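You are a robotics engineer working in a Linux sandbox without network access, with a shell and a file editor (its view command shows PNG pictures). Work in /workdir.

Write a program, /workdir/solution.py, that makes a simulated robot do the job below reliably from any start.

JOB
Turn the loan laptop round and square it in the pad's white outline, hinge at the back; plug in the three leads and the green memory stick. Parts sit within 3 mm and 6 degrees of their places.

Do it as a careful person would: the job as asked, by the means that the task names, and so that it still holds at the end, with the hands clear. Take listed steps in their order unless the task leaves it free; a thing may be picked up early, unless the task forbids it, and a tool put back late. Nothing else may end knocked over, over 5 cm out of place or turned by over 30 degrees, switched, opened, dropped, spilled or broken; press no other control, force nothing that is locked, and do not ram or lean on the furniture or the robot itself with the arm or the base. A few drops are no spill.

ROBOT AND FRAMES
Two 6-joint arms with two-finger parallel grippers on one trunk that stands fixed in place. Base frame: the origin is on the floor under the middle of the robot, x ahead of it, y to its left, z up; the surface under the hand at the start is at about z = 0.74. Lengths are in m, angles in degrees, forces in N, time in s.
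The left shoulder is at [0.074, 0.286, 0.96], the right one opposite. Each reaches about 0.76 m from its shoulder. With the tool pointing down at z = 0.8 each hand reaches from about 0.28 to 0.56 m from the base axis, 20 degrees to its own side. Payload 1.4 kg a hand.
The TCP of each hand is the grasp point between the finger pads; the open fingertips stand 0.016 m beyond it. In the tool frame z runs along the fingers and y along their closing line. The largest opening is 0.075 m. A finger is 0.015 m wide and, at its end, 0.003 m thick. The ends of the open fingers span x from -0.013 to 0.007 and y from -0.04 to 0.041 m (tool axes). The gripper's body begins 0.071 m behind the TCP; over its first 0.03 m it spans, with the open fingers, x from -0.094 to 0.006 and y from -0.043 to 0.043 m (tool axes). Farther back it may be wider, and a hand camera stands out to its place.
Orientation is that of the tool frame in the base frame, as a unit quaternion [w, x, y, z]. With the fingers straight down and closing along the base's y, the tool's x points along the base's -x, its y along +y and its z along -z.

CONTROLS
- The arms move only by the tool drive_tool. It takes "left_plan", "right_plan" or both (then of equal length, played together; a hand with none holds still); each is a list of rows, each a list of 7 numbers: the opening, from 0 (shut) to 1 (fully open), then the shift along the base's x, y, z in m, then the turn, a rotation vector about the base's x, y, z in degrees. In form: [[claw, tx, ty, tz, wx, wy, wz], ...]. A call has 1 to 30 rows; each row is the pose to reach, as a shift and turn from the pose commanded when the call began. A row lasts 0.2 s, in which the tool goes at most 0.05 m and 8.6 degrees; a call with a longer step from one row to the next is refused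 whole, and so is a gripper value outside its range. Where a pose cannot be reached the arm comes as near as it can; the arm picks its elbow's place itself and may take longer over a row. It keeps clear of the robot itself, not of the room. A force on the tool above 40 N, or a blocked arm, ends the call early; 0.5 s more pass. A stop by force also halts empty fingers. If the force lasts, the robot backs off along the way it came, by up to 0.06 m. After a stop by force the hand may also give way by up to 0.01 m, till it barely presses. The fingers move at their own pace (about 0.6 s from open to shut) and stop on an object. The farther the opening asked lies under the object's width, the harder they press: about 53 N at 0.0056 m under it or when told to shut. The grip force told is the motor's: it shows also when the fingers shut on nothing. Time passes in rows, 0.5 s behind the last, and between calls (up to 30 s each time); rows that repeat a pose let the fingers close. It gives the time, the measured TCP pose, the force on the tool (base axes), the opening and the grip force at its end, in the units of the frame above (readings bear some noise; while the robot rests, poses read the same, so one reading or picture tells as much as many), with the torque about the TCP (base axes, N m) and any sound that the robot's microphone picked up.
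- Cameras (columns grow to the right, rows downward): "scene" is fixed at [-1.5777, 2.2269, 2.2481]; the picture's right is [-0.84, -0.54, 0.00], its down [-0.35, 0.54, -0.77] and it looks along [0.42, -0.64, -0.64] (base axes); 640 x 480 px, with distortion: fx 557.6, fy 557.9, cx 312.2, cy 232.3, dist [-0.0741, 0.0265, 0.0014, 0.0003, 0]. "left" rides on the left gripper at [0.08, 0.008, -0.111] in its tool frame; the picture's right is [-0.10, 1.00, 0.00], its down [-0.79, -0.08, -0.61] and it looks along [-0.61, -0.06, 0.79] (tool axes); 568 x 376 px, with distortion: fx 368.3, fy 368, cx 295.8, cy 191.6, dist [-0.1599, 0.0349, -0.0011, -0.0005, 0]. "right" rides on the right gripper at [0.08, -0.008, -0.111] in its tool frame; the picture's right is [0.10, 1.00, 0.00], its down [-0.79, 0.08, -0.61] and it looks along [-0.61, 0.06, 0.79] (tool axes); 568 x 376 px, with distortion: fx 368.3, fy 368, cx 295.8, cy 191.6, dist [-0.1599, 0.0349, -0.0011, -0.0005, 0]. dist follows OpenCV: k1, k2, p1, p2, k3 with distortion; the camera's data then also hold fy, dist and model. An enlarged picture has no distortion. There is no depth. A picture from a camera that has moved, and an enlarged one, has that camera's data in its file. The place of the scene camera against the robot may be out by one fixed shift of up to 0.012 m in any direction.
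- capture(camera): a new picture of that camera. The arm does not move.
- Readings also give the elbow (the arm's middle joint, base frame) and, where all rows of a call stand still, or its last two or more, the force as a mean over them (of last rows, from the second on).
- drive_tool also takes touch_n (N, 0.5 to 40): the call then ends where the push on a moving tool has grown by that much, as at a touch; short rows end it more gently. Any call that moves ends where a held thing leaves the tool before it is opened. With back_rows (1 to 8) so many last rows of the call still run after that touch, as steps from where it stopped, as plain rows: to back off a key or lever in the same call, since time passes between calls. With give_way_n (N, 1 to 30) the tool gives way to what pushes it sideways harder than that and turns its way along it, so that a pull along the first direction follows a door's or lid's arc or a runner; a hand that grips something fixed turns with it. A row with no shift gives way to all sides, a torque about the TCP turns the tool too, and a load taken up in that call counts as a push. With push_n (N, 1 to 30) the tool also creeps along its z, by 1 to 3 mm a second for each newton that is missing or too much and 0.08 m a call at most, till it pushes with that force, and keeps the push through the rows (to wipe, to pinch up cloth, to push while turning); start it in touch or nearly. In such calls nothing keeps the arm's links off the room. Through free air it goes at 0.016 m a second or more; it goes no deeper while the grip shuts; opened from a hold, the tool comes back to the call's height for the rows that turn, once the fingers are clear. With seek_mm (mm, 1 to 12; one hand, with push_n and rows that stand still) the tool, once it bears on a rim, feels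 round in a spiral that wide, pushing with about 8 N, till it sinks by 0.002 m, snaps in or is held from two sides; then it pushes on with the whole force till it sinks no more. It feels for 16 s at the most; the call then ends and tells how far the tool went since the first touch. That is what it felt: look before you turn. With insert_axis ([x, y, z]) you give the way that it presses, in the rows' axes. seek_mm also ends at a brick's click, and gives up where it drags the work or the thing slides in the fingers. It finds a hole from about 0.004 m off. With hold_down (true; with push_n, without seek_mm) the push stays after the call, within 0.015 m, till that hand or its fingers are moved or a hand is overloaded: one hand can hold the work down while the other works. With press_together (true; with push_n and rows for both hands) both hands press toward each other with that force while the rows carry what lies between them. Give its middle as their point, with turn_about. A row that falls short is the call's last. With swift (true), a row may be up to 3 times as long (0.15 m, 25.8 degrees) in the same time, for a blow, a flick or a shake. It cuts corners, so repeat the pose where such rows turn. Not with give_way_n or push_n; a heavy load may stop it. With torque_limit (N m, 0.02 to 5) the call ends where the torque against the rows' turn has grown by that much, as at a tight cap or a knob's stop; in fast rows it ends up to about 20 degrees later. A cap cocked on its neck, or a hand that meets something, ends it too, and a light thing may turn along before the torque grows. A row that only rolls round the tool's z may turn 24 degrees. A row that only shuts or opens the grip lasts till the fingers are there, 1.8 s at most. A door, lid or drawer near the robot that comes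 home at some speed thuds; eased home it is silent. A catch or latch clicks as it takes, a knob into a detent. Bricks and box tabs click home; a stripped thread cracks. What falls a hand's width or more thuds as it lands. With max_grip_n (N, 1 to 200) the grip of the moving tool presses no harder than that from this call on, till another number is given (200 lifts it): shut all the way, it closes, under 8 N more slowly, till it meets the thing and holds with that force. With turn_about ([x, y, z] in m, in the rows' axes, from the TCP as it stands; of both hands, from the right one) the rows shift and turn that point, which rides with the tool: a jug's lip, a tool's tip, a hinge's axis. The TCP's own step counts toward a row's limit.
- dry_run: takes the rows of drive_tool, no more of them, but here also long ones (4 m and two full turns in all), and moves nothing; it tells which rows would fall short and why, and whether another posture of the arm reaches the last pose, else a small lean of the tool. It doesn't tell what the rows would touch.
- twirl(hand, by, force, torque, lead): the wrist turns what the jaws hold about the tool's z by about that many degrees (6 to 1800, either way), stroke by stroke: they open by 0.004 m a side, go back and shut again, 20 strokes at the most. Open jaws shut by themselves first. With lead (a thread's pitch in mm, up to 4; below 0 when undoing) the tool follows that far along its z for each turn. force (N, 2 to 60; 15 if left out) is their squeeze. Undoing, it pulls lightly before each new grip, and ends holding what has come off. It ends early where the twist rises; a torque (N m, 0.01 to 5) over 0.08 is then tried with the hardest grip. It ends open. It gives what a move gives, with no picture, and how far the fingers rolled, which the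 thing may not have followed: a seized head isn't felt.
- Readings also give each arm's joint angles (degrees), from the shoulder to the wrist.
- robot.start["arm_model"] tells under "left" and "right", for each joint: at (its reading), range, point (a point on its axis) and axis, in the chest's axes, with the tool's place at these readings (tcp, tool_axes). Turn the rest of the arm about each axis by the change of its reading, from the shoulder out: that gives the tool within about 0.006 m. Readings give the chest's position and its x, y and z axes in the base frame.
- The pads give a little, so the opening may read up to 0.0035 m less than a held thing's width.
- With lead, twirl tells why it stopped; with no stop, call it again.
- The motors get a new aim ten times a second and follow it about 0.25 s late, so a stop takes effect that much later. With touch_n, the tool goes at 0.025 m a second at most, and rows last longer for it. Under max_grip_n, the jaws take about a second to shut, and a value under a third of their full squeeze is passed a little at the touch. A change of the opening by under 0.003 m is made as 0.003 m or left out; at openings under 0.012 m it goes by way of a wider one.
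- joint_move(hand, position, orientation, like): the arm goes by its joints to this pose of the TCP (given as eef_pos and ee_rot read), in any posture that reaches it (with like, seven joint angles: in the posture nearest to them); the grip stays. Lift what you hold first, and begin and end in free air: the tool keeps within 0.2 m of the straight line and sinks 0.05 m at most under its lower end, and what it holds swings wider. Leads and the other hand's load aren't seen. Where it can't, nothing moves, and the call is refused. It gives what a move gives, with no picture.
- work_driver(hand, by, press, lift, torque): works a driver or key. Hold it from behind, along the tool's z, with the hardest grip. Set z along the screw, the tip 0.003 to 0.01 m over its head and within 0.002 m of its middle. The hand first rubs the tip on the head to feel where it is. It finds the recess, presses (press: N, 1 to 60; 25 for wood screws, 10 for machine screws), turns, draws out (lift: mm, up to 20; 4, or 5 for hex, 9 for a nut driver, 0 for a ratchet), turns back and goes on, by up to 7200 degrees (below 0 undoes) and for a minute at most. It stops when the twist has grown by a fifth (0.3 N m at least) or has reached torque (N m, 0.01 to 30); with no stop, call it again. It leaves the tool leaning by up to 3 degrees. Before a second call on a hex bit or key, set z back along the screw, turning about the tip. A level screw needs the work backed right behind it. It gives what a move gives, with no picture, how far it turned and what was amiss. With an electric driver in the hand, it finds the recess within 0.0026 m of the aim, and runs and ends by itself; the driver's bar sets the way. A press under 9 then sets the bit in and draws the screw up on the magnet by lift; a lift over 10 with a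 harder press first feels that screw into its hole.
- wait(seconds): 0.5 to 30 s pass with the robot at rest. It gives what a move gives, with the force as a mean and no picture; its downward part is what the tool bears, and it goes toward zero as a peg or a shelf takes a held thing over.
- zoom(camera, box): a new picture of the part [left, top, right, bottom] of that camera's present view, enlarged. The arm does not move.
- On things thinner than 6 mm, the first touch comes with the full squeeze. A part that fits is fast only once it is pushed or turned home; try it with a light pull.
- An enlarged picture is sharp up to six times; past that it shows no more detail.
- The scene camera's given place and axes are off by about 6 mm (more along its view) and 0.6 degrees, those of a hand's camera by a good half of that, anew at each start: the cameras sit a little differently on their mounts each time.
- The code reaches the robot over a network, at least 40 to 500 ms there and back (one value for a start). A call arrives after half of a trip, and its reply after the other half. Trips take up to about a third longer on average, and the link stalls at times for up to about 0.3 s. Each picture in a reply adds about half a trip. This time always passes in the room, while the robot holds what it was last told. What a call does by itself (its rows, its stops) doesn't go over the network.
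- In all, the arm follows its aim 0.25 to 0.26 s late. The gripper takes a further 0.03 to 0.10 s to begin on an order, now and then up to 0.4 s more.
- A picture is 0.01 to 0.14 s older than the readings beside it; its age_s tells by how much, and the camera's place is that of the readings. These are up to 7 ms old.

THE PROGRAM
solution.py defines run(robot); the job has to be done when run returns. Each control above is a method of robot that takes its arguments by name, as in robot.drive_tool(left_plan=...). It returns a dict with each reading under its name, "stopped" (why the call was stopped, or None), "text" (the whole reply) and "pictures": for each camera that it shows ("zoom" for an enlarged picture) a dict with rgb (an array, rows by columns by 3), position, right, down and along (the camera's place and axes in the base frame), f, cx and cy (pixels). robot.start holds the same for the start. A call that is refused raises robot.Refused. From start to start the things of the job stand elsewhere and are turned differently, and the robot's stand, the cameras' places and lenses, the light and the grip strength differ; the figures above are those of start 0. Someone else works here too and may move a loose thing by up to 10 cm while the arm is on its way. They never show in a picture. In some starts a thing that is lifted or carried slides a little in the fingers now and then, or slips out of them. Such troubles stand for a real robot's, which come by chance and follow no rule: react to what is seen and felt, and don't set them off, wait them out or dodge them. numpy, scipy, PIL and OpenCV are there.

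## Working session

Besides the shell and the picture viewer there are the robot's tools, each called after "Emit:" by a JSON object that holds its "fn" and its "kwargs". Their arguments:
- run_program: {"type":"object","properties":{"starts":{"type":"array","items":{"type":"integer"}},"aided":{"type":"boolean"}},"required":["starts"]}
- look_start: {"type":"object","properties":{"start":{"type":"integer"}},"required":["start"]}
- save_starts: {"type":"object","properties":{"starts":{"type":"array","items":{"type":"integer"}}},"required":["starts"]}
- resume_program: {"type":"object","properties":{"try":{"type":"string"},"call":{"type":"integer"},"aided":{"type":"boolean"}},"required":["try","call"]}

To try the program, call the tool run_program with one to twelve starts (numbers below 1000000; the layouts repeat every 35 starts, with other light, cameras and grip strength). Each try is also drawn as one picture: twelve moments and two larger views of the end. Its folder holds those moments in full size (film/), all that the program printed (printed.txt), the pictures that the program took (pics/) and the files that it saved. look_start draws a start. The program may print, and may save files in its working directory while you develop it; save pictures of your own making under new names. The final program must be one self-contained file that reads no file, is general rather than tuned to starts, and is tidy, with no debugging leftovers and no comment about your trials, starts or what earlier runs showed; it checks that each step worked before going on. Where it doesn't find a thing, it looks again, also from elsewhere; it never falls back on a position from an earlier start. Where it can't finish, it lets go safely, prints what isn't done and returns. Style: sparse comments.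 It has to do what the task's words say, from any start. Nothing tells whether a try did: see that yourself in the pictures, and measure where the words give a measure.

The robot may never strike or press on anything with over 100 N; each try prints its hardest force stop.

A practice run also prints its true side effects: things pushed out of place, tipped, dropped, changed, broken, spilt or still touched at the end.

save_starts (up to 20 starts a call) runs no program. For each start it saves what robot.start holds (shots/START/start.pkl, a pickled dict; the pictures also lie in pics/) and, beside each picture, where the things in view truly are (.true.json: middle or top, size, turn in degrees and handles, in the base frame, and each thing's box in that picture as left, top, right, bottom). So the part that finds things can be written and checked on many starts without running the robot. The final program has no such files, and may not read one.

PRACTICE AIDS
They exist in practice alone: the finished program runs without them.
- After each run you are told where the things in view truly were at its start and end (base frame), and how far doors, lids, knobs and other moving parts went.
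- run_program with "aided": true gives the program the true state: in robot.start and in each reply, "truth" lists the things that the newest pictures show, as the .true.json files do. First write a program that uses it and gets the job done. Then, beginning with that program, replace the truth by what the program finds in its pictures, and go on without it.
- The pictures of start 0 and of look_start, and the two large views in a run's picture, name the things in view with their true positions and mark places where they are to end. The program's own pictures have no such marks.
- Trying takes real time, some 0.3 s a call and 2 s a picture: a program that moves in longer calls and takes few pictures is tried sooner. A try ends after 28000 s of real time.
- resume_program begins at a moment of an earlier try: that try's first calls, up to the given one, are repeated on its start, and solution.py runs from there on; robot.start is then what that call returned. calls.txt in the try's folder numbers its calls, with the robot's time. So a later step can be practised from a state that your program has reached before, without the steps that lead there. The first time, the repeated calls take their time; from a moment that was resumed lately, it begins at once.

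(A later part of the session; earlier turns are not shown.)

View /workdir/view/m.png

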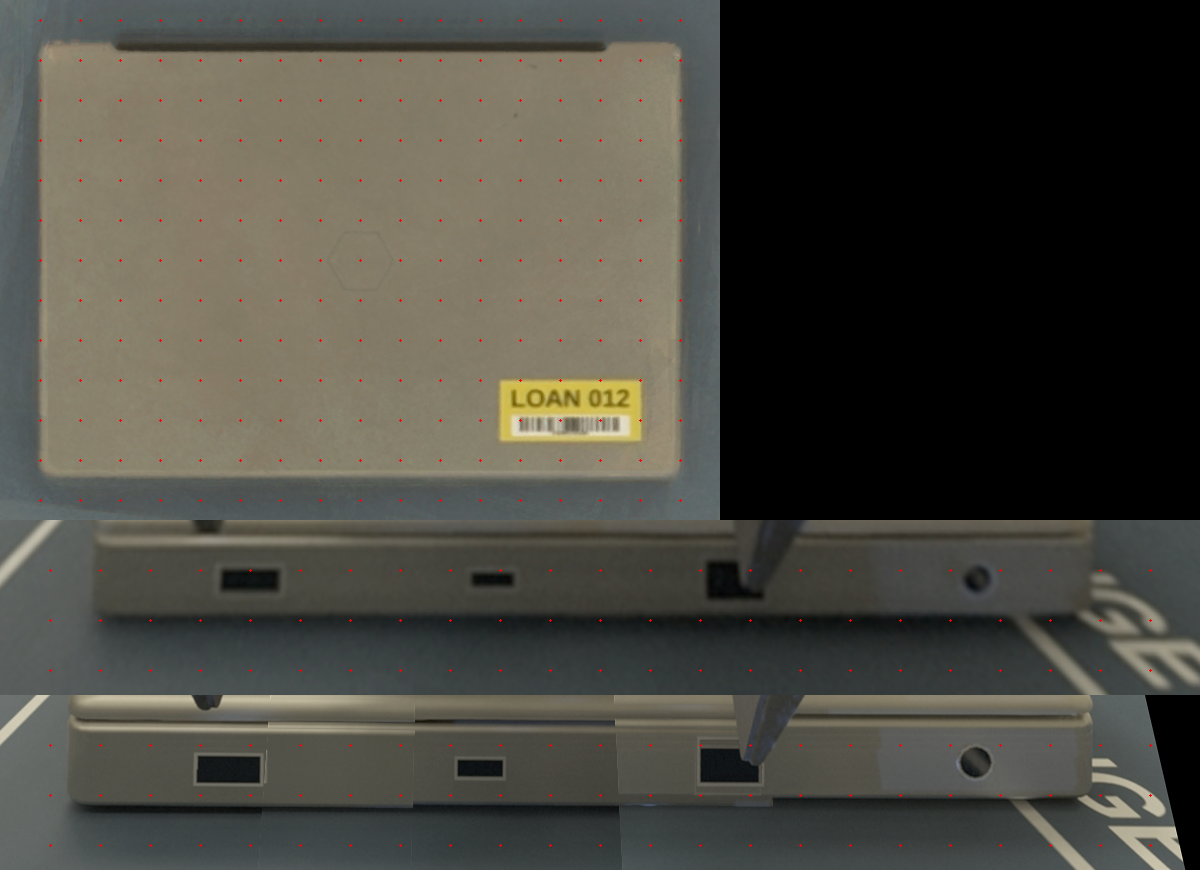

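```bash
cd /workdir; ls; ls tools runs; cat tools/arm.py; cat tools/vis.py
```

```text
pics
py
runs
shots
solution.py
start0
tools
view
runs:
002_start1
004_start0
005_start32
006_start1
006_start18
006_start22
006_start27
006_start32
006_start7
007_start18
008_start18
008_start32
009_start18
010_start18
011_start18

tools:
arm.py
ba.py
base.py
cam.py
e1.py
e2.py
e3.py
e4.py
e5.py
e6.py
e7.py
kin.py
mont.py
plot.py
summ.py
vis.py
import numpy as np, cv2, pickle
from scipy.spatial.transform import Rotation as Rot
DOWN = np.diag([-1.0, 1.0, -1.0])
def rmat(v): return Rot.from_rotvec(v).as_matrix()
def rvec(R): return Rot.from_matrix(R).as_rotvec()
def axrot(a, t):
    K = np.array([[0, -a[2], a[1]], [a[2], 0, -a[0]], [-a[1], a[0], 0]])
    return np.eye(3)+np.sin(t)*K+(1-np.cos(t))*K@K
def rx(a): return axrot((1, 0, 0), a)
def ry(a): return axrot((0, 1, 0), a)
def rz(a): return axrot((0, 0, 1), a)
def qmat(q): return Rot.from_quat([q[1], q[2], q[3], q[0]]).as_matrix()
DEG = np.pi/180
class Arm:
    def __init__(s, robot, hand, log):
        s.robot, s.hand, s.log = robot, hand, log
        m = robot.start['arm_model'][hand]; chest = np.array(robot.start['chest position'])
        s.idx = idx = [i for i, a in enumerate(m['axis']) if np.linalg.norm(a) > 0.5]
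        s.at = np.array(m['at'])[idx]*DEG; s.rng = np.array(m['range'])[idx]*DEG
        s.pt = np.array(m['point'])[idx]+chest
        s.ax = np.array(m['axis'])[idx]; s.ax /= np.linalg.norm(s.ax, axis=1)[:, None]
        s.tcp = np.array(m['tcp'])+chest
        s.R = Rot.from_matrix(np.array(m['tool_axes']).T).as_matrix()
        s.read(robot.start); s.c = s.q.copy(); s.claw = 1.0
    def fk(s, q, jac=False):
        R = np.eye(3); t = np.zeros(3); A = []; P = []
        for a, p, d in zip(s.ax, s.pt, q-s.at):
            A.append(R@a); P.append(R@p+t)
            r = axrot(a, d); t = t+R@(p-r@p); R = R@r
        x = R@s.tcp+t
        if not jac: return x, R@s.R
        A = np.array(A); P = np.array(P)
        return x, R@s.R, np.vstack([np.cross(A, x-P).T, A.T]), P
    def ik(s, p, R, q=None):
        q = s.q.copy() if q is None else np.array(q, float)
        for _ in range(60):
            x, Rq, J, _p = s.fk(q, True)
            e = np.r_[p-x, 0.2*rvec(R@Rq.T)]
            if np.linalg.norm(e) < 1e-5: break
            J[3:] *= 0.2
            d = J.T@np.linalg.solve(J@J.T+1e-4*np.eye(6), e)
            q += d*min(1, 0.4/np.abs(d).max())
        return q
    def read(s, r):
        h = s.hand; s.r = r
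        q = np.array(r[h+'_joint angles'])[s.idx]*DEG
        x, R, J, P = s.fk(q, True)
        w = np.r_[[1/1e-4]*3, [1/1.2e-3]*3]
        e = np.r_[r[h+'_eef_pos']-x, rvec(qmat(r[h+'_ee_rot'])@R.T)]*w; J = J*w[:, None]
        s.q = q+np.linalg.solve(J.T@J+np.eye(6)/7e-4**2, J.T@e)
        s.force = np.array(r[h+'_wrist_force']); s.gap = r[h+'_finger_gap']
    def sync(s, q):
        p, R = s.fk(q); x, y, z, w = Rot.from_matrix(R).as_quat()
        like = np.zeros(7); like[s.idx] = q/DEG
        s.read(s.robot.joint_move(hand=s.hand, position=p.tolist(), orientation=[w, x, y, z], like=like.tolist())); s.c = q.copy(); s.rec('sync')
    def send(s, cs, claw=None, **kw):
        s.claw = s.claw if claw is None else claw
        p0, R0 = s.fk(s.c); rows = []
        for c in cs:
            p, R = s.fk(c); rows.append([s.claw, *(p-p0), *(rvec(R@R0.T)/DEG)])
        s.read(s.robot.drive_tool(**{s.hand+'_plan': np.array(rows).tolist()}, **kw)); s.c = cs[-1].copy(); s.rec('go')
    def rec(s, what, pic=None):
        s.log.append(dict(what=what, hand=s.hand, c=s.c.copy(), q=s.q.copy(), r={k: v for k, v in s.r.items() if k != 'pictures'}, pic=pic))
    def ramp(s, c, n, hold=0, **kw):
        s.send([s.c+(c-s.c)*min(k, n)/n for k in range(1, n+1+hold)], **kw)
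    def cap(s):
        r = s.robot.capture(camera=s.hand); s.rec('cap', r['pictures'][s.hand]); s.log[-1]['truth'] = r.get('truth'); return r['pictures'][s.hand]
import numpy as np, cv2
from scipy.spatial.transform import Rotation as Rot
from scipy.ndimage import map_coordinates, gaussian_filter1d
def rmat(v): return Rot.from_rotvec(v).as_matrix()
def rvec(R): return Rot.from_matrix(R).as_rotvec()
def rz(a): c, s = np.cos(a), np.sin(a); return np.array([[c,-s,0],[s,c,0],[0,0,1]])
G = dict(px0=-0.18, px1=0.24, py0=-0.225, py1=0.375, ox=0.116, oy=0.167, lx=0.11, ly=0.161, top=0.0265, fil=0.004, bot=0.0028, front=0.0, back=0.0, zt=0.0)
def disk(r): return cv2.getStructuringElement(cv2.MORPH_ELLIPSE, (2*r+1, 2*r+1))
def hand_mask(hand, c, shape):
    a = [(293-93*c,148+4*c), (298-86*c,170), (298-86*c,376), (150-40*c,376), (195-133*c,300), (272-95*c,195)]
    b = [(297+96*c,148-8*c), (292+98*c,170), (300+112*c,376), (420+100*c,376), (402+158*c,320), (385+135*c,272-17*c), (315+105*c,192-22*c)]
    m = np.zeros(shape, np.uint8)
    for q in (a, b):
        q = np.array(q, float)
        if hand == 'right': q[:, 0] = 588-q[:, 0]
        cv2.fillPoly(m, [q.round().astype(np.int32)], 1)
    m[318:, int(130-130*c):int(490+80*c)] = 1
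    return cv2.dilate(m, disk(15)) > 0
class View:
    def __init__(s, pic, hand, claw):
        s.hand = hand
        s.rgb = pic['rgb'].astype(np.float32)
        s.f = np.array([pic['f'], pic.get('fy', pic['f'])]); s.c = np.array([pic['cx'], pic['cy']])
        s.dist = np.array(pic.get('dist', np.zeros(5)), float)
        s.p0 = np.array(pic['position'], float)
        s.R0 = Rot.from_matrix(np.column_stack([pic['right'], pic['down'], pic['along']])).as_matrix()
        s.p, s.R = s.p0.copy(), s.R0.copy()
        s.free = ~hand_mask(hand, claw, s.rgb.shape[:2])
        s.free[:3] = s.free[-3:] = s.free[:, :3] = s.free[:, -3:] = False
        a = cv2.GaussianBlur(s.rgb, (0, 0), 1.2)+1
        s.hue = np.log(a[..., 2]/a[..., 0])
        ok = s.free & (a[..., 1] > 25)
        h = s.hue[ok]; t = -0.03
        for _ in range(4):
            lo = np.median(h[(h < t) & (h > t-0.45)]); hi = h[(h > t) & (h < t+0.45)]
            hi = np.median(hi) if len(hi) > 2000 else lo+0.48
            t = np.clip((lo+hi)/2, -0.2, 0.15)
        s.grey, s.padhue = lo, hi
        s.blue = ok & (s.hue > t+0.04) & (s.hue < hi+0.3)
        s.warm = s.rgb[..., 0]-s.rgb[..., 2]*np.exp(-hi)
        s.lum = s.rgb.mean(2)
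    def proj(s, P, p=None, R=None):
        Q = (np.asarray(P)-(s.p if p is None else p))@(s.R if R is None else R)
        z = np.maximum(Q[..., 2], 1e-3)
        x, y = Q[..., 0]/z, Q[..., 1]/z
        k1, k2, p1, p2, k3 = s.dist; r2 = np.minimum(x*x+y*y, 2.0)
        k = 1+r2*(k1+r2*(k2+r2*k3))
        return np.stack([x*k+2*p1*x*y+p2*(r2+2*x*x), y*k+p1*(r2+2*y*y)+2*p2*x*y], -1)*s.f+s.c
    def rays(s, uv):
        d = (np.asarray(uv, float)-s.c)/s.f; x, y = d[..., 0].copy(), d[..., 1].copy()
        k1, k2, p1, p2, k3 = s.dist
        for _ in range(10):
            r2 = x*x+y*y; k = 1+r2*(k1+r2*(k2+r2*k3))
            x, y = (d[..., 0]-2*p1*x*y-p2*(r2+2*x*x))/k, (d[..., 1]-p1*(r2+2*y*y)-2*p2*x*y)/k
        return np.stack([x, y, np.ones_like(x)], -1)
    def ground(s, uv, z=0.0):
        r = s.rays(uv)@s.R.T
        return s.p+r*((z-s.p[2])/np.minimum(r[..., 2], -0.02))[..., None]
    def at(s, img, uv):
        return map_coordinates(img, [uv[..., 1], uv[..., 0]], order=1, cval=0.0)
    def inside(s, mask, uv):
        u = np.round(uv).astype(int); h, w = mask.shape
        ok = (u[..., 0] >= 0) & (u[..., 0] < w) & (u[..., 1] >= 0) & (u[..., 1] < h)
        return ok & mask[u[..., 1].clip(0, h-1), u[..., 0].clip(0, w-1)]

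def pad_marks(v):
    """Sample pixels on the white line, on the rim of the blue, and inside the blue."""
    blue = cv2.morphologyEx(v.blue.astype(np.uint8), cv2.MORPH_OPEN, disk(1))
    n, lab, st, _ = cv2.connectedComponentsWithStats(blue)
    blue = (st[:, 4] > 150)[lab] & (lab > 0)
    full = cv2.morphologyEx(blue.astype(np.uint8), cv2.MORPH_CLOSE, disk(8))
    red = cv2.GaussianBlur(v.rgb[..., 0], (0, 0), 0.8)
    hat = cv2.morphologyEx(red, cv2.MORPH_TOPHAT, disk(8))
    line = (full > 0) & (hat > 0.45*(red-hat)+8) & v.free
    soft = cv2.GaussianBlur(full.astype(np.float32), (0, 0), 2.5)
    gy, gx = np.gradient(soft)
    rim = (full > cv2.erode(full, disk(1))) & (cv2.erode(v.free.astype(np.uint8), disk(5), borderValue=0) > 0)
    def pick(m, n):
        y, x = np.nonzero(m); k = np.linspace(0, len(x)-1, min(n, len(x))).astype(int)
        return np.column_stack([x[k], y[k]])
    e = pick(rim, 300); g = -np.column_stack([gx[e[:, 1], e[:, 0]], gy[e[:, 1], e[:, 0]]])
    g /= np.linalg.norm(g, axis=1)[:, None]+1e-9
    return pick(line, 200), e, g, pick(blue, 300)

def find_pad(v, span, tilt):
    """Coarse camera pose in the pad frame, searched round the present one."""
    line, rim, out, blue = pad_marks(v)
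    if len(blue) < 100: return 0.0
    rays = v.rays(np.vstack([line, rim, rim+2*out, blue])); n1, n2 = len(line), len(rim)
    ox, oy = G['ox'], G['oy']; lo = np.array([G['px0'], G['py0']]); hi = np.array([G['px1'], G['py1']])
    p0, R0 = v.p.copy(), v.R.copy()
    def flat(x):
        r = rays@(rmat(x[3:])@R0).T; p = p0+x[:3]
        g = p[:2]+r[:, :2]*(p[2]/np.maximum(-r[:, 2:], 0.05))
        d = g[n1+n2:n1+2*n2]-g[n1:n1+n2]
        e = g[n1:n1+n2]; w = np.linalg.norm(np.c_[g-p[:2], np.full(len(g), p[2])], axis=1)**2/p[2]
        return g[:n1], e, g[n1+2*n2:], w
    def sides(x):
        R = rmat(x[3:])@R0; p = p0+x[:3]
        def gr(uv):
            r = v.rays(uv)@R.T; return r[:, :2]/np.maximum(-r[:, 2:], 0.05)
        t = gr(rim+out[:, ::-1]*[1, -1])-gr(rim); o = gr(rim+out)-gr(rim)
        n = t[:, ::-1]*[1, -1]; n *= np.sign((n*o).sum(1))[:, None]; n /= np.linalg.norm(n, axis=1)[:, None]+1e-12
        ax = np.abs(n).argmax(1); c = n[np.arange(n2), ax]
        return ax, np.where(c > 0, hi[ax], lo[ax]), np.abs(c) > 0.92
    ax, at, ok = sides(np.zeros(6)); k = np.arange(n2)
    def dists(l, e, b, sh):
        q = np.abs(l+sh[..., None, :])-[ox, oy]
        dl = np.where(q.max(-1) > 0, np.linalg.norm(np.maximum(q, 0), axis=-1), q.max(-1))
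        e = e+sh[..., None, :]
        de = e[..., k, ax]-at
        far = np.maximum(lo-e, e-hi)[..., k, 1-ax] > 0.03
        de = np.where(ok & ~far, de, 1.0)
        b = b+sh[..., None, :]
        return dl, de, np.maximum(np.maximum(lo-b, b-hi).max(-1), 0)
    def score(d, s):
        return (1.5/(1+(d[0]/s)**2)).sum(-1)+(1/(1+(d[1]/s)**2)).sum(-1)+(2/(1+(d[2]/s)**2)-2).sum(-1)
    g = np.arange(-span, span+1e-6, 0.02); shifts = np.stack(np.meshgrid(g, g), -1).reshape(-1, 2)
    cands = []
    for w in [np.zeros(3)]+[s*tilt*e for e in np.eye(3) for s in (-1, 1)]:
        l, e, b, _ = flat(np.r_[0, 0, 0, w])
        sc = score(dists(l, e, b[::3], shifts), 0.02)
        for _ in range(2):
            i = sc.argmax(); cands.append(np.r_[shifts[i], 0, w])
            sc[np.linalg.norm(shifts-shifts[i], axis=1) < 0.05] = -1e9
    sig = np.array([span, span, 0.012, tilt, tilt, tilt]); best = None
    def res(x): return np.concatenate(dists(*flat(x)[:3], np.zeros(2)))
    for x in cands:
        for s in (0.025, 0.02, 0.015, 0.01, 0.007, 0.005, 0.004, 0.003):
            r = res(x); J = np.column_stack([(res(x+1e-5*e)-r)/1e-5 for e in np.eye(6)])
            w = 0.05/(1+(r/s)**2)**2/s**2*(np.abs(J).max(1) < 50)
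            x = x-np.linalg.solve(J.T@(J*w[:, None])+np.diag(sig**-2), J.T@(w*r)+x/sig**2)
        sc = score(dists(*flat(x)[:3], np.zeros(2)), 0.004)-3*((x/sig)[2:]**2).sum()
        if best is None or sc > best[0]: best = sc, x
    sc, x = best
    v.p, v.R = p0+x[:3], rmat(x[3:])@R0
    return sc

def seg(a, b, n, step=0.006):
    a, b = np.array(a, float), np.array(b, float); k = max(2, int(np.linalg.norm(b-a)/step))
    P = a+(b-a)*((np.arange(k)+0.5)/k)[:, None]
    return P, np.tile((b-a)/np.linalg.norm(b-a), (k, 1)), np.tile(np.array(n, float), (k, 1))
def rect(x0, x1, y0, y1, z, m, step=0.006):
    return [seg((x0, y0+m, z), (x0, y1-m, z), (-1, 0, 0), step), seg((x1, y0+m, z), (x1, y1-m, z), (1, 0, 0), step),
            seg((x0+m, y0, z), (x1-m, y0, z), (0, -1, 0), step), seg((x0+m, y1, z), (x1-m, y1, z), (0, 1, 0), step)]
def cat(parts): return [np.vstack(x) for x in zip(*parts)]
def place(lap, P): return P@rz(lap[2]).T+[lap[0], lap[1], 0]
def hidden(v, P, lap, m=0.006):
    c = (v.p-[lap[0], lap[1], 0])@rz(lap[2]); Q = (P-[lap[0], lap[1], 0])@rz(lap[2])
    d = c-Q; d[np.abs(d) < 1e-9] = 1e-9
    a = (np.array([-G['lx']-m, -G['ly']-m, -0.01])-Q)/d; b = (np.array([G['lx']+m, G['ly']+m, G['top']])-Q)/d
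    return np.maximum(np.minimum(a, b).max(1), 0) < np.maximum(a, b).min(1)
def probe(v, P, T, N, img, reach, ridge=False):
    """Strongest falling edge (or bright ridge) across each model point, as an offset in pixels."""
    uv = v.proj(P); t = v.proj(P+1e-4*T)-uv; t /= np.linalg.norm(t, axis=1)[:, None]+1e-12
    n = t[:, ::-1]*[1, -1]; k = ((v.proj(P+1e-4*N)-uv)*n).sum(1)/1e-4
    n *= np.sign(k)[:, None]; k = np.abs(k)
    m = 12; o = np.arange(-2*reach-2*m, 2*reach+2*m+1)/2
    S = uv[:, None]+o[None, :, None]*n[:, None]
    prof = sum(v.at(img, S+j*t[:, None]) for j in (-2, -1, 0, 1, 2))/5
    if ridge:
        sg = np.clip(0.004*k*0.45, 1.2, 5); resp = np.zeros_like(prof)
        for lo, hi, q in ((0, 1.6, 1.3), (1.6, 2.6, 2.1), (2.6, 3.8, 3.2), (3.8, 9, 4.5)):
            i = (sg > lo) & (sg <= hi)
            resp[i] = -gaussian_filter1d(prof[i], 2*q, axis=1, order=2, mode='nearest')*(2*q)**2*2
    else:
        resp = -gaussian_filter1d(prof, 2.2, axis=1, order=1, mode='nearest')*5.5
    w = np.where(np.abs(o) <= reach, 1-0.4*(o/reach)**2, 0)
    i = (resp*w).argmax(1).clip(1, len(o)-2); r = np.arange(len(P))
    for _ in range(2):
        i = (i+(resp[r, i+1] > resp[r, i])*1-(resp[r, i-1] > resp[r, i])*1).clip(1, len(o)-2)
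    a, b, c = resp[r, i-1], resp[r, i], resp[r, i+1]
    off = o[i]+0.25*(c-a)/np.maximum(2*b-a-c, 1e-6)
    hit = uv+off[:, None]*n
    seen = v.inside(v.free, uv) & (((P-v.p)@v.R[:, 2]) > 0.03)
    ok = seen & (b >= a) & (b >= c) & (np.abs(off) < reach) & v.inside(v.free, hit+3*n) & v.inside(v.free, hit-3*n)
    return hit, n, k, b, ok, seen
def laptop_rim(cam):
    """Silhouette of the shut laptop from a camera at cam (laptop frame)."""
    a = np.linspace(0, np.pi/2, 8); f = G['fil']
    prof = np.vstack([[0, G['bot']], np.column_stack([f*np.cos(a)-f, G['top']-f+f*np.sin(a)])]); parts = []
    for ax, sg in ((0, -1), (0, 1), (1, -1), (1, 1)):
        half, other = (G['lx'], G['ly'])[::1-2*ax]; c = cam[ax]*sg
        pr = prof.copy()
        if ax == 0: pr[1:, 0] += G['back'] if sg > 0 else G['front']
        i = ((half+pr[:, 0]-c)/(cam[2]-pr[:, 1])).argmax()
        spans = [(-other+0.012, other-0.012)]
        if (ax, sg) == (0, 1) and i > 0: spans = [(-other+0.01, -0.135), (0.135, other-0.01)]
        for u0, u1 in spans:
            p0, p1, n = np.zeros((3, 3)); p0[ax] = p1[ax] = sg*(half+pr[i, 0]); p0[1-ax], p1[1-ax] = u0, u1
            p0[2] = p1[2] = pr[i, 1]; n[ax] = sg
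            parts.append(seg(p0, p1, n))
    return cat(parts)
def model(v, lap):
    M = {'pad': cat(rect(G['px0'], G['px1'], G['py0'], G['py1'], G['zt'], 0.01, 0.008)), 'line': cat(rect(-G['ox'], G['ox'], -G['oy'], G['oy'], 0, 0.012, 0.005))}
    if lap is not None:
        M['rim'] = laptop_rim((v.p-[lap[0], lap[1], 0])@rz(lap[2]))
    return M
def match(v, lap, reach):
    out = {}
    level = np.median(v.lum[v.blue])
    for name, (P, T, N) in model(v, lap).items():
        W = P
        if name == 'rim': W, T, N = place(lap, P), T@rz(lap[2]).T, N@rz(lap[2]).T
        if name == 'pad':
            hit, n, k, b, ok, seen = probe(v, W, T, -N, v.warm, reach)
            ok &= (b > 0.2*level) & v.inside(v.blue, hit+5*n)
        elif name == 'line':
            hit, n, k, b, ok, seen = probe(v, W, T, N, v.lum, reach, True)
            d = (0.003*k+4)[:, None]*n
            ok &= (b > 0.25*level) & (v.inside(v.blue, hit+d) | v.inside(v.blue, hit-d))
        else:
            hit, n, k, b, ok, seen = probe(v, W, T, N, v.warm, reach)
            ok &= (b > 0.12*level) & v.inside(v.blue, hit+4*n)
        if name != 'rim' and lap is not None:
            vis = ~hidden(v, W, lap, 0.003); ok &= vis; seen &= vis
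        out[name] = dict(P=P, ok=ok, seen=seen, hit=hit, n=n, k=k)
    return out
def fit(v, lap, sig_cam, sig_lap, reaches=(12, 8, 5, 3, 3)):
    p0, R0 = v.p.copy(), v.R.copy(); lap0 = None if lap is None else np.array(lap, float)
    sig = np.r_[sig_cam, sig_lap]; x = np.zeros(9)
    for reach in reaches:
        M = match(v, lap, reach)
        def res(x):
            R = rmat(x[3:6])@R0; r = []
            for name, m in M.items():
                P = m['P'][m['ok']]
                if name not in ('pad', 'line'): P = place(lap0+x[6:], P)
                r.append(((v.proj(P, p0+x[:3], R)-m['hit'][m['ok']])*m['n'][m['ok']]).sum(1))
            return np.concatenate(r)
        for _ in range(3):
            r = res(x); J = np.column_stack([(res(x+1e-6*e)-r)/1e-6 for e in np.eye(9)])
            s = reach/3.5; w = 0.3/(1+(r/s)**2)**2/s**2
            H = J.T@(J*w[:, None])+np.diag(sig**-2.0)
            x = x-np.linalg.solve(H, J.T@(w*r)+x/sig**2)
        v.p, v.R = p0+x[:3], rmat(x[3:6])@R0
        if lap is not None: lap = lap0+x[6:]
    r = res(x); i = 0
    for m in M.values():
        n = m['ok'].sum(); m['r'] = r[i:i+n]; i += n
    return lap, M, np.linalg.inv(H)
def draw(v, lap, M, z=1):
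    im = (255*(v.rgb[:, :, ::-1]/255)**0.7).astype(np.uint8).copy()
    im = cv2.resize(im, None, fx=z, fy=z, interpolation=cv2.INTER_CUBIC)
    for name, m in M.items():
        P = m['P'] if name in ('pad', 'line') else place(lap, m['P'])
        good = m['ok'].copy(); good[good] = np.abs(m['r']) < 1.5
        for u, g, s in zip(v.proj(P), good, m['seen']):
            if s: cv2.circle(im, tuple(np.round(((u+0.5)*z-0.5)*16).astype(int)), 14, (0, 255, 0) if g else (0, 0, 255), -1, cv2.LINE_AA, 4)
    return im[::-1, ::-1].copy()
```

```bash
cd /workdir; cat tools/ba.py tools/mont.py tools/plot.py py; cat tools/e7.py; cat shots/0/pics/000_right.true.json; ls shots/0/pics
```

```text
import sys,time;sys.path.insert(0,'tools')
from vis import *; from mont import *; import pickle,vis
np.set_printoptions(precision=1,suppress=True,linewidth=200)
def truelap(T):
    T={t['name']:t for t in T}; L=T['loan laptop']; l=T['loan laptop lid']
    h=np.array(l['pivot'])-np.array(L['centre']); a=np.degrees(np.arctan2(h[1],h[0]))
    y=L['yaw']+90; y=y+180*np.round((a-y)/180)
    return np.array([L['centre'][0],L['centre'][1],np.radians(y)])
def load(run):
    log=pickle.load(open(run+'/log.pkl','rb')); V=[];L=None
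    for l in log:
        if l['what']=='go': last=l['res']
        if l['what']!='cap':continue
        h=l['hand'];v=View(l['res']['pictures'][h],h,last[h+'_finger_gap']/0.075); v.read=last; v.cmd=l['cmd'][h]; V.append(v)
        try: L=truelap(l['res']['truth'])
        except Exception: pass
    return V,L
def ba(V,lap,keys,reaches,sg=0.03):
    nk=len(keys); n=len(V); g0=np.array([G[k] for k in keys])
    for reach in reaches:
        H=np.zeros((nk+3+6*n,)*2); B=np.zeros(len(H)); Ms=[]
        org=np.mean([v.p0-v.p for v in V],0)
        for i,v in enumerate(V):
            M=match(v,lap,reach); Ms.append(M)
            base={k:len(m['P']) for k,m in M.items()}
            def res(x):
                old=dict(G)
                for k,d in zip(keys,x): G[k]+=d
                mod=model(v,lap); G.update(old); r=[]
                for name,m in M.items():
                    P=mod[name][0]
                    if P.shape!=m['P'].shape or np.abs(P-m['P']).max()>1e-4: P=m['P']
                    P=P[m['ok']]
                    if name not in('pad','line'): P=place(lap+x[nk:nk+3],P)
                    r.append(((v.proj(P,v.p+x[-6:-3],rmat(x[-3:])@v.R)-m['hit'][m['ok']])*m['n'][m['ok']]).sum(1))
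                return np.concatenate(r)
            x=np.zeros(nk+9); r=res(x); J=np.column_stack([(res(1e-6*e)-r)/1e-6 for e in np.eye(len(x))])
            s=reach/3.; w=0.3/(1+(r/s)**2)**2/s**2
            idx=np.r_[np.arange(nk+3),nk+3+6*i+np.arange(6)]
            H[np.ix_(idx,idx)]+=J.T@(J*w[:,None]); B[idx]+=J.T@(w*r)
            sig=np.array([0.012]*3+[0.05]*3); e=np.r_[v.p-(v.p0-org),rvec(v.R@v.R0.T)]
            H[idx[-6:],idx[-6:]]+=sig**-2; B[idx[-6:]]+=e/sig**2
            j=0
            for m in M.values(): c=m['ok'].sum(); m['r']=r[j:j+c]; j+=c
        H[np.arange(nk+3),np.arange(nk+3)]+=sg**-2
        d=-np.linalg.solve(H,B)
        for k,e in zip(keys,d): G[k]+=e
        if lap is not None: lap=lap+d[nk:nk+3]
        for i,v in enumerate(V):
            e=d[nk+3+6*i:][:6]; v.p=v.p+e[:3]; v.R=rmat(e[3:])@v.R
    return lap,Ms
import sys,cv2,numpy as np
def mont(imgs,cols,w=None,labels=None):
    if w: imgs=[cv2.resize(i,(w,int(i.shape[0]*w/i.shape[1])),interpolation=cv2.INTER_AREA) for i in imgs]
    H=max(i.shape[0] for i in imgs);W=max(i.shape[1] for i in imgs)
    rows=(len(imgs)+cols-1)//cols
    M=np.zeros((rows*H,cols*W,3),np.uint8)
    for k,i in enumerate(imgs):
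        r,c=divmod(k,cols);M[r*H:r*H+i.shape[0],c*W:c*W+i.shape[1]]=i
        if labels: cv2.putText(M,str(labels[k]),(c*W+4,r*H+16),0,0.5,(0,255,255),1)
    return M
def bright(i): return (255*(i/255.)**0.7).astype(np.uint8)
if __name__=='__main__':
    out,cols,w=sys.argv[1],int(sys.argv[2]),int(sys.argv[3])
    fs=sys.argv[4:]
    cv2.imwrite(out,mont([bright(cv2.imread(f))[::-1,::-1].copy() for f in fs],cols,w,[f.split('/')[-1][:-4] for f in fs]))
import numpy as np,cv2
COL=[(255,0,0),(0,140,0),(0,0,255),(200,0,200),(0,160,200),(100,100,100),(200,160,0),(0,0,0)]
def plot(series,title='',W=420,H=260,dots=True):
    im=np.full((H,W,3),255,np.uint8)
    X=np.concatenate([np.asarray(s[0],float) for s in series]);Y=np.concatenate([np.asarray(s[1],float) for s in series])
    x0,x1,y0,y1=X.min(),X.max()+1e-9,Y.min(),Y.max()+1e-9
    f=lambda x,y:(int(45+(x-x0)/(x1-x0)*(W-55)),int(H-20-(y-y0)/(y1-y0)*(H-40)))
    for t in np.linspace(y0,y1,5): cv2.line(im,f(x0,t),f(x1,t),(225,225,225)); cv2.putText(im,f'{t:.2f}',(0,f(x0,t)[1]+4),0,0.38,(0,0,0))
    for t in np.linspace(x0,x1,5): cv2.putText(im,f'{t:.1f}',(f(t,y0)[0]-20,H-4),0,0.38,(0,0,0))
    for k,(x,y) in enumerate(series):
        P=[f(a,b) for a,b in zip(x,y)]
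        for a,b in zip(P,P[1:]): cv2.line(im,a,b,COL[k%8],1,cv2.LINE_AA)
        if dots:
            for a in P: cv2.circle(im,a,2,COL[k%8],-1)
    cv2.putText(im,title,(50,13),0,0.45,(0,0,0)); return im
#!/bin/bash
cd /workdir; OMP_NUM_THREADS=1 OPENBLAS_NUM_THREADS=1 PYTHONPATH=$PYTHONPATH:/workdir/tools python3 "$@" 2>&1 | sed 's/np.float64//g;s/np.float32//g;s/np.int64//g'
np.set_printoptions(precision=1,suppress=True,linewidth=200)
KP=np.array([80,80,80,10,10,10.])
def run(robot):
    log=[]; L=Arm(robot,'left',log); A=Arm(robot,'right',log)
    def go(a,p,R,claw=None):
        q=a.ik(np.array(p),R); n=int(max(np.abs(q-a.c).max()/DEG/4,np.linalg.norm(a.fk(q)[0]-a.fk(a.c)[0])/0.03))+2; a.ramp(q,min(n,27),3,claw=claw)
    L.sync(L.ik(np.array([0.36,0.3,0.87]),DOWN)); L.ramp(L.c,1,3,claw=0)
    A.sync(A.ik(np.array([0.37,-0.1,0.92]),rz(90*DEG)@ry(-15*DEG)@DOWN,np.array([20,40,80,40,70,-70])*DEG)); A.cap()
    def lap(): return {t['name']:t for t in L.r['truth']}.get('loan laptop',{})
    def tip(): p,Rr=L.fk(L.q); return p+Rr[:,2]*0.016
    go(L,[0.415,0.47,0.83],DOWN);go(L,[0.415,0.47,0.80],DOWN);go(L,[0.415,0.47,0.83],DOWN)
    for trial,(off,dur) in enumerate(((0,1),(0,2),(0.085,1))):
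        c=lap()['centre']; R=rx(-15*DEG)@DOWN
        def at(y,z): return np.array([c[0]+off,c[1]+y,z])-R[:,2]*0.016
        go(L,at(0.195,0.82),R); go(L,at(0.195,0.752),R); go(L,at(0.160,0.755),R)
        q0=L.c.copy(); J=L.fk(q0,True)[2]; F=2; out=[]; u=J[:3].T@[0,-1,0]/KP
        L.ramp(q0+2*u,2,3); 
        for k in range(26):
            y=tip()[1]; b=L.c.copy()
            L.send([b+F*u]*dur+[b]*3); d=y-tip()[1]
            out.append(f"{F}:{d*1000:.1f}/{(c[1]-lap()['centre'][1])*1000:.0f}")
            if d>0.0003: L.ramp(L.c+np.linalg.solve(J,[0,-d,0,0,0,0]),1,1)
            if d<0.0006: F=min(F+0.5,8)
        print('tip z',tip()[2],' '.join(out),lap())
        L.ramp(q0,6,3); go(L,at(0.19,0.82),R)
    c=lap()['centre']; R=rx(-15*DEG)@DOWN; off=-0.085
    go(L,at(0.195,0.82),R); go(L,at(0.195,0.752),R); print(lap())
    for y in (0.14,0.12,0.10,0.08,0.06):
        go(L,at(y,0.755),R); print(tip()*1000,L.force,(L.c-L.q)/DEG,lap()['centre'],lap()['yaw'])
    pickle.dump(log,open('log.pkl','wb'))
{"time_s": 0.0, "things": [{"name": "loan laptop", "centre": [0.475, 0.093, 0.751], "size": [0.323, 0.221, 0.019], "yaw": 67.0, "tilt": 0, "foot_top_z": [0.741, 0.76], "box": [358, 38, 521, 217]}, {"name": "black power plug", "centre": [0.568, -0.19, 0.746], "size": [0.013, 0.013, 0.05], "yaw": 2.0, "tilt": 90, "foot_top_z": [0.74, 0.753], "box": [249, 227, 291, 243]}, {"name": "yellow network plug", "centre": [0.502, -0.153, 0.746], "size": [0.015, 0.012, 0.053], "yaw": 6.0, "tilt": 90, "foot_top_z": [0.74, 0.752], "box": [286, 186, 336, 204]}, {"name": "white screen plug", "centre": [0.408, -0.2, 0.745], "size": [0.014, 0.01, 0.046], "yaw": 5.0, "tilt": 90, "foot_top_z": [0.74, 0.75], "box": [254, 98, 305, 116]}, {"name": "green memory stick", "centre": [0.298, -0.21, 0.745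], "size": [0.018, 0.01, 0.053], "yaw": 7.0, "tilt": 90, "foot_top_z": [0.74, 0.75], "box": [250, -25, 318, -7]}, {"name": "loan laptop lid", "centre": [0.476, 0.093, 0.764], "handles": [[0.576, 0.05, 0.763]], "moves": "turns", "axis": [-0.39, -0.92, 0.0], "pivot": [0.378, 0.134, 0.76], "now": -0.0, "shut_open": [0.0, 110.0], "box": [360, 42, 598, 320]}, {"name": "white screen lead", "centre": [0.552, -0.334, 0.743], "corners": [[0.445, -0.357, 0.742], [0.761, -0.283, 0.752], [0.761, -0.283, 0.752], [0.41, -0.221, 0.745]], "top_z": 0.752, "box": [96, 93, 255, 301]}, {"name": "yellow network lead", "centre": [0.604, -0.27, 0.743], "corners": [[0.521, -0.286, 0.742], [0.761, -0.235, 0.752], [0.761, -0.235, 0.752], [0.505, -0.178, 0.746]], "top_z": 0.752, "box": [189, 183, 286, 303]}, {"name": "black power lead", "centre": [0.648, -0.235, 0.743], "corners": [[0.569, -0.213, 0.746], [0.588, -0.278, 0.742], [0.761, -0.187, 0.752], [0.761, -0.187, 0.752]], "top_z": 0.752, "box": [191, 225, 263, 305]}]}000_left.json
000_left.png
000_left.true.json
000_right.json
000_right.png
000_right.true.json
000_scene.json
000_scene.png
000_scene.true.json
```

```bash
cd /workdir; ls runs/005_start32 runs/005_start32/pics runs/006_start18 view; cat tools/e2.py | head -80; cat tools/e3.py | head -60
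```

```text
runs/005_start32:
calls.txt
film
film.png
log.pkl
pics
printed.txt
solution.py

runs/005_start32/pics:
000_left.json
000_left.png
000_right.json
000_right.png
000_scene.json
000_scene.png
003_left.json
003_left.png
004_zoom.json
004_zoom.png
006_left.json
006_left.png
009_left.json
009_left.png
010_zoom.json
010_zoom.png
014_right.json
014_right.png
016_right.json
016_right.png
018_right.json
018_right.png
019_zoom.json
019_zoom.png
020_zoom.json
020_zoom.png
021_zoom.json
021_zoom.png
025_right.json
025_right.png
026_zoom.json
026_zoom.png
028_right.json
028_right.png
029_zoom.json
029_zoom.png
031_right.json
031_right.png
032_zoom.json
032_zoom.png
033_right.json
033_right.png
034_zoom.json
034_zoom.png

runs/006_start18:
calls.txt
film
film.png
log.pkl
pics
printed.txt
solution.py

view:
all_left.png
all_right.png
all_scene.png
ba.pkl
lay.pkl
m.png
def run(robot):
    b = Bot(robot)
    K={h:Kin(robot.start['arm_model'][h],np.array(robot.start['chest position'])) for h in('left','right')}
    def go(h,p,R,**kw):
        q,e,m=K[h].ik(np.array(p),R)
        if e>1e-3 or m<1: print('unreach',h,p,e,m,q); return
        b.go(h,p,R,**kw)
    go('right', [0.35,-0.3,0.98], DOWN)
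    go('left', [0.52,0.17,0.88], ry(-30)@DOWN)
    b.cap('left')
    b.zoom('left', [200,0,420,146])
    go('left', [0.55,0.2,0.86], ry(-40)@DOWN)
    b.cap('left')
    go('left', [0.55,0.2,0.95], ry(-40)@DOWN)
    b.cap('left')
    b.zoom('left', [180,0,400,146])
    go('left', [0.35,0.45,0.95], DOWN)
    go('right', [0.45,-0.05,0.92], rz(90)@ry(-20)@DOWN)
    b.cap('right')
    go('right', [0.47,0.10,0.85], rz(90)@ry(-30)@DOWN)
    b.cap('right')
    go('right', [0.47,0.12,0.81], rz(90)@ry(-35)@DOWN)
    p=b.cap('right')
    for x in (80,200,320):
        b.zoom('right', [x,70,x+170,182])
    go('right', [0.45,-0.05,0.92], rz(90)@ry(-20)@DOWN)
    for x,y in((0.361,-0.129),(0.449,-0.125),(0.536,-0.095),(0.605,-0.101)):
        go('right', [x+0.0,y,0.80], ry(-20)@DOWN)
        b.cap('right')
        b.zoom('right', [210,20,380,132])
    b.save()
def run(robot):
    b = Bot(robot)
    K={h:Kin(robot.start['arm_model'][h],np.array(robot.start['chest position'])) for h in('left','right')}
    def go(h,p,R,**kw):
        q,e,m=K[h].ik(np.array(p),R)
        if e>1e-3 or m<1: print('unreach',h,p,round(e,3),round(m)); return False
        b.go(h,p,R,hold=2,**kw); return True
    T={t['name']:t for t in robot.start['truth']}
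    y0=T['yellow network plug']['centre'][1]+0.33; x0=T['yellow network plug']['centre'][0]-0.03
    go('right', [0.3,-0.4,0.98], DOWN, claw=0)
    b.go('left', claw=0, hold=3)
    for p,R in [([0.27,y0,1.0],DOWN),([0.27,y0+0.15,0.98],DOWN),([0.27,y0-0.1,0.97],DOWN),([x0-0.08,y0-0.1,0.88],DOWN),([x0-0.08,y0+0.15,0.88],DOWN),
                ([x0,y0+0.25,0.98],rz(-90)@ry(20)@DOWN),([x0,y0+0.1,0.98],rz(-90)@ry(25)@DOWN),([x0-0.05,y0+0.25,0.88],rz(-60)@DOWN),
                ([x0-0.05,y0+0.0,0.98],rz(-80)@ry(35)@DOWN),([x0,y0,0.95],ry(-10)@DOWN),([x0-0.05,y0,0.96],rz(80)@ry(35)@DOWN),([x0-0.05,y0-0.1,0.95],rz(80)@ry(15)@DOWN)]:
        if go('left',p,R): b.cap('left')
    go('left',[0.25,0.5,0.95],DOWN)
    for p,R in [([0.3,y0-0.25,0.95],rz(45)@DOWN),([x0-0.05,y0-0.3,0.98],rz(90)@DOWN),([x0-0.05,y0-0.2,0.95],rz(90)@DOWN),([x0,y0-0.25,0.9],rz(90)@ry(-15)@DOWN),
                ([x0,y0-0.25,0.82],rz(90)@ry(-15)@DOWN),([x0-0.07,y0-0.22,0.81],rz(90)@ry(-30)@DOWN),([x0+0.07,y0-0.22,0.81],rz(90)@ry(-30)@DOWN),([x0-0.05,y0-0.3,0.85],rz(70)@DOWN),([x0-0.1,y0-0.3,0.95],DOWN)]:
        if go('right',p,R): b.cap('right')
    b.save()
```

View /workdir/start0/pics/000_right.png

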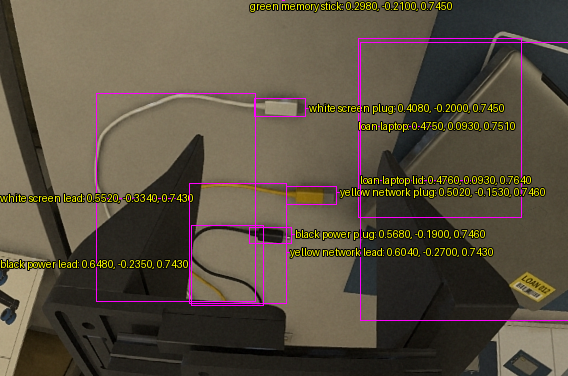

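View /workdir/start0/pics/000_left.png

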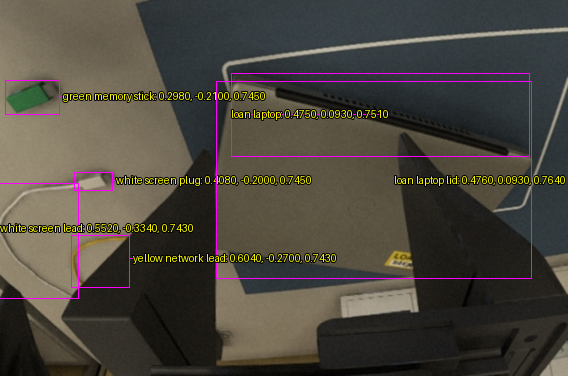

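```bash
cd /workdir; P=runs/005_start32/pics; python3 tools/mont.py view/m.png 3 568 $P/018_right.png $P/019_zoom.png $P/020_zoom.png $P/021_zoom.png $P/025_right.png $P/026_zoom.png $P/029_zoom.png $P/032_zoom.png $P/034_zoom.png; cat runs/005_start32/calls.txt | head -40
```

```text
1 1.6 s drive_tool
2 3.5 s drive_tool
3 3.6 s capture
4 3.6 s zoom
5 4.6 s drive_tool
6 4.7 s capture
7 5.8 s drive_tool
8 5.9 s capture
9 6.0 s zoom
10 8.4 s drive_tool
11 11.3 s drive_tool
12 11.4 s capture
13 12.9 s drive_tool
14 13.0 s capture
15 14.0 s drive_tool
16 14.0 s capture
17 14.1 s zoom
18 14.2 s zoom
19 14.2 s zoom
20 16.0 s drive_tool
21 19.1 s drive_tool
22 19.1 s capture
23 19.2 s zoom
24 20.4 s drive_tool
25 20.4 s capture
26 20.5 s zoom
27 21.7 s drive_tool
28 21.8 s capture
29 21.8 s zoom
30 21.9 s capture
31 22.0 s zoom
```

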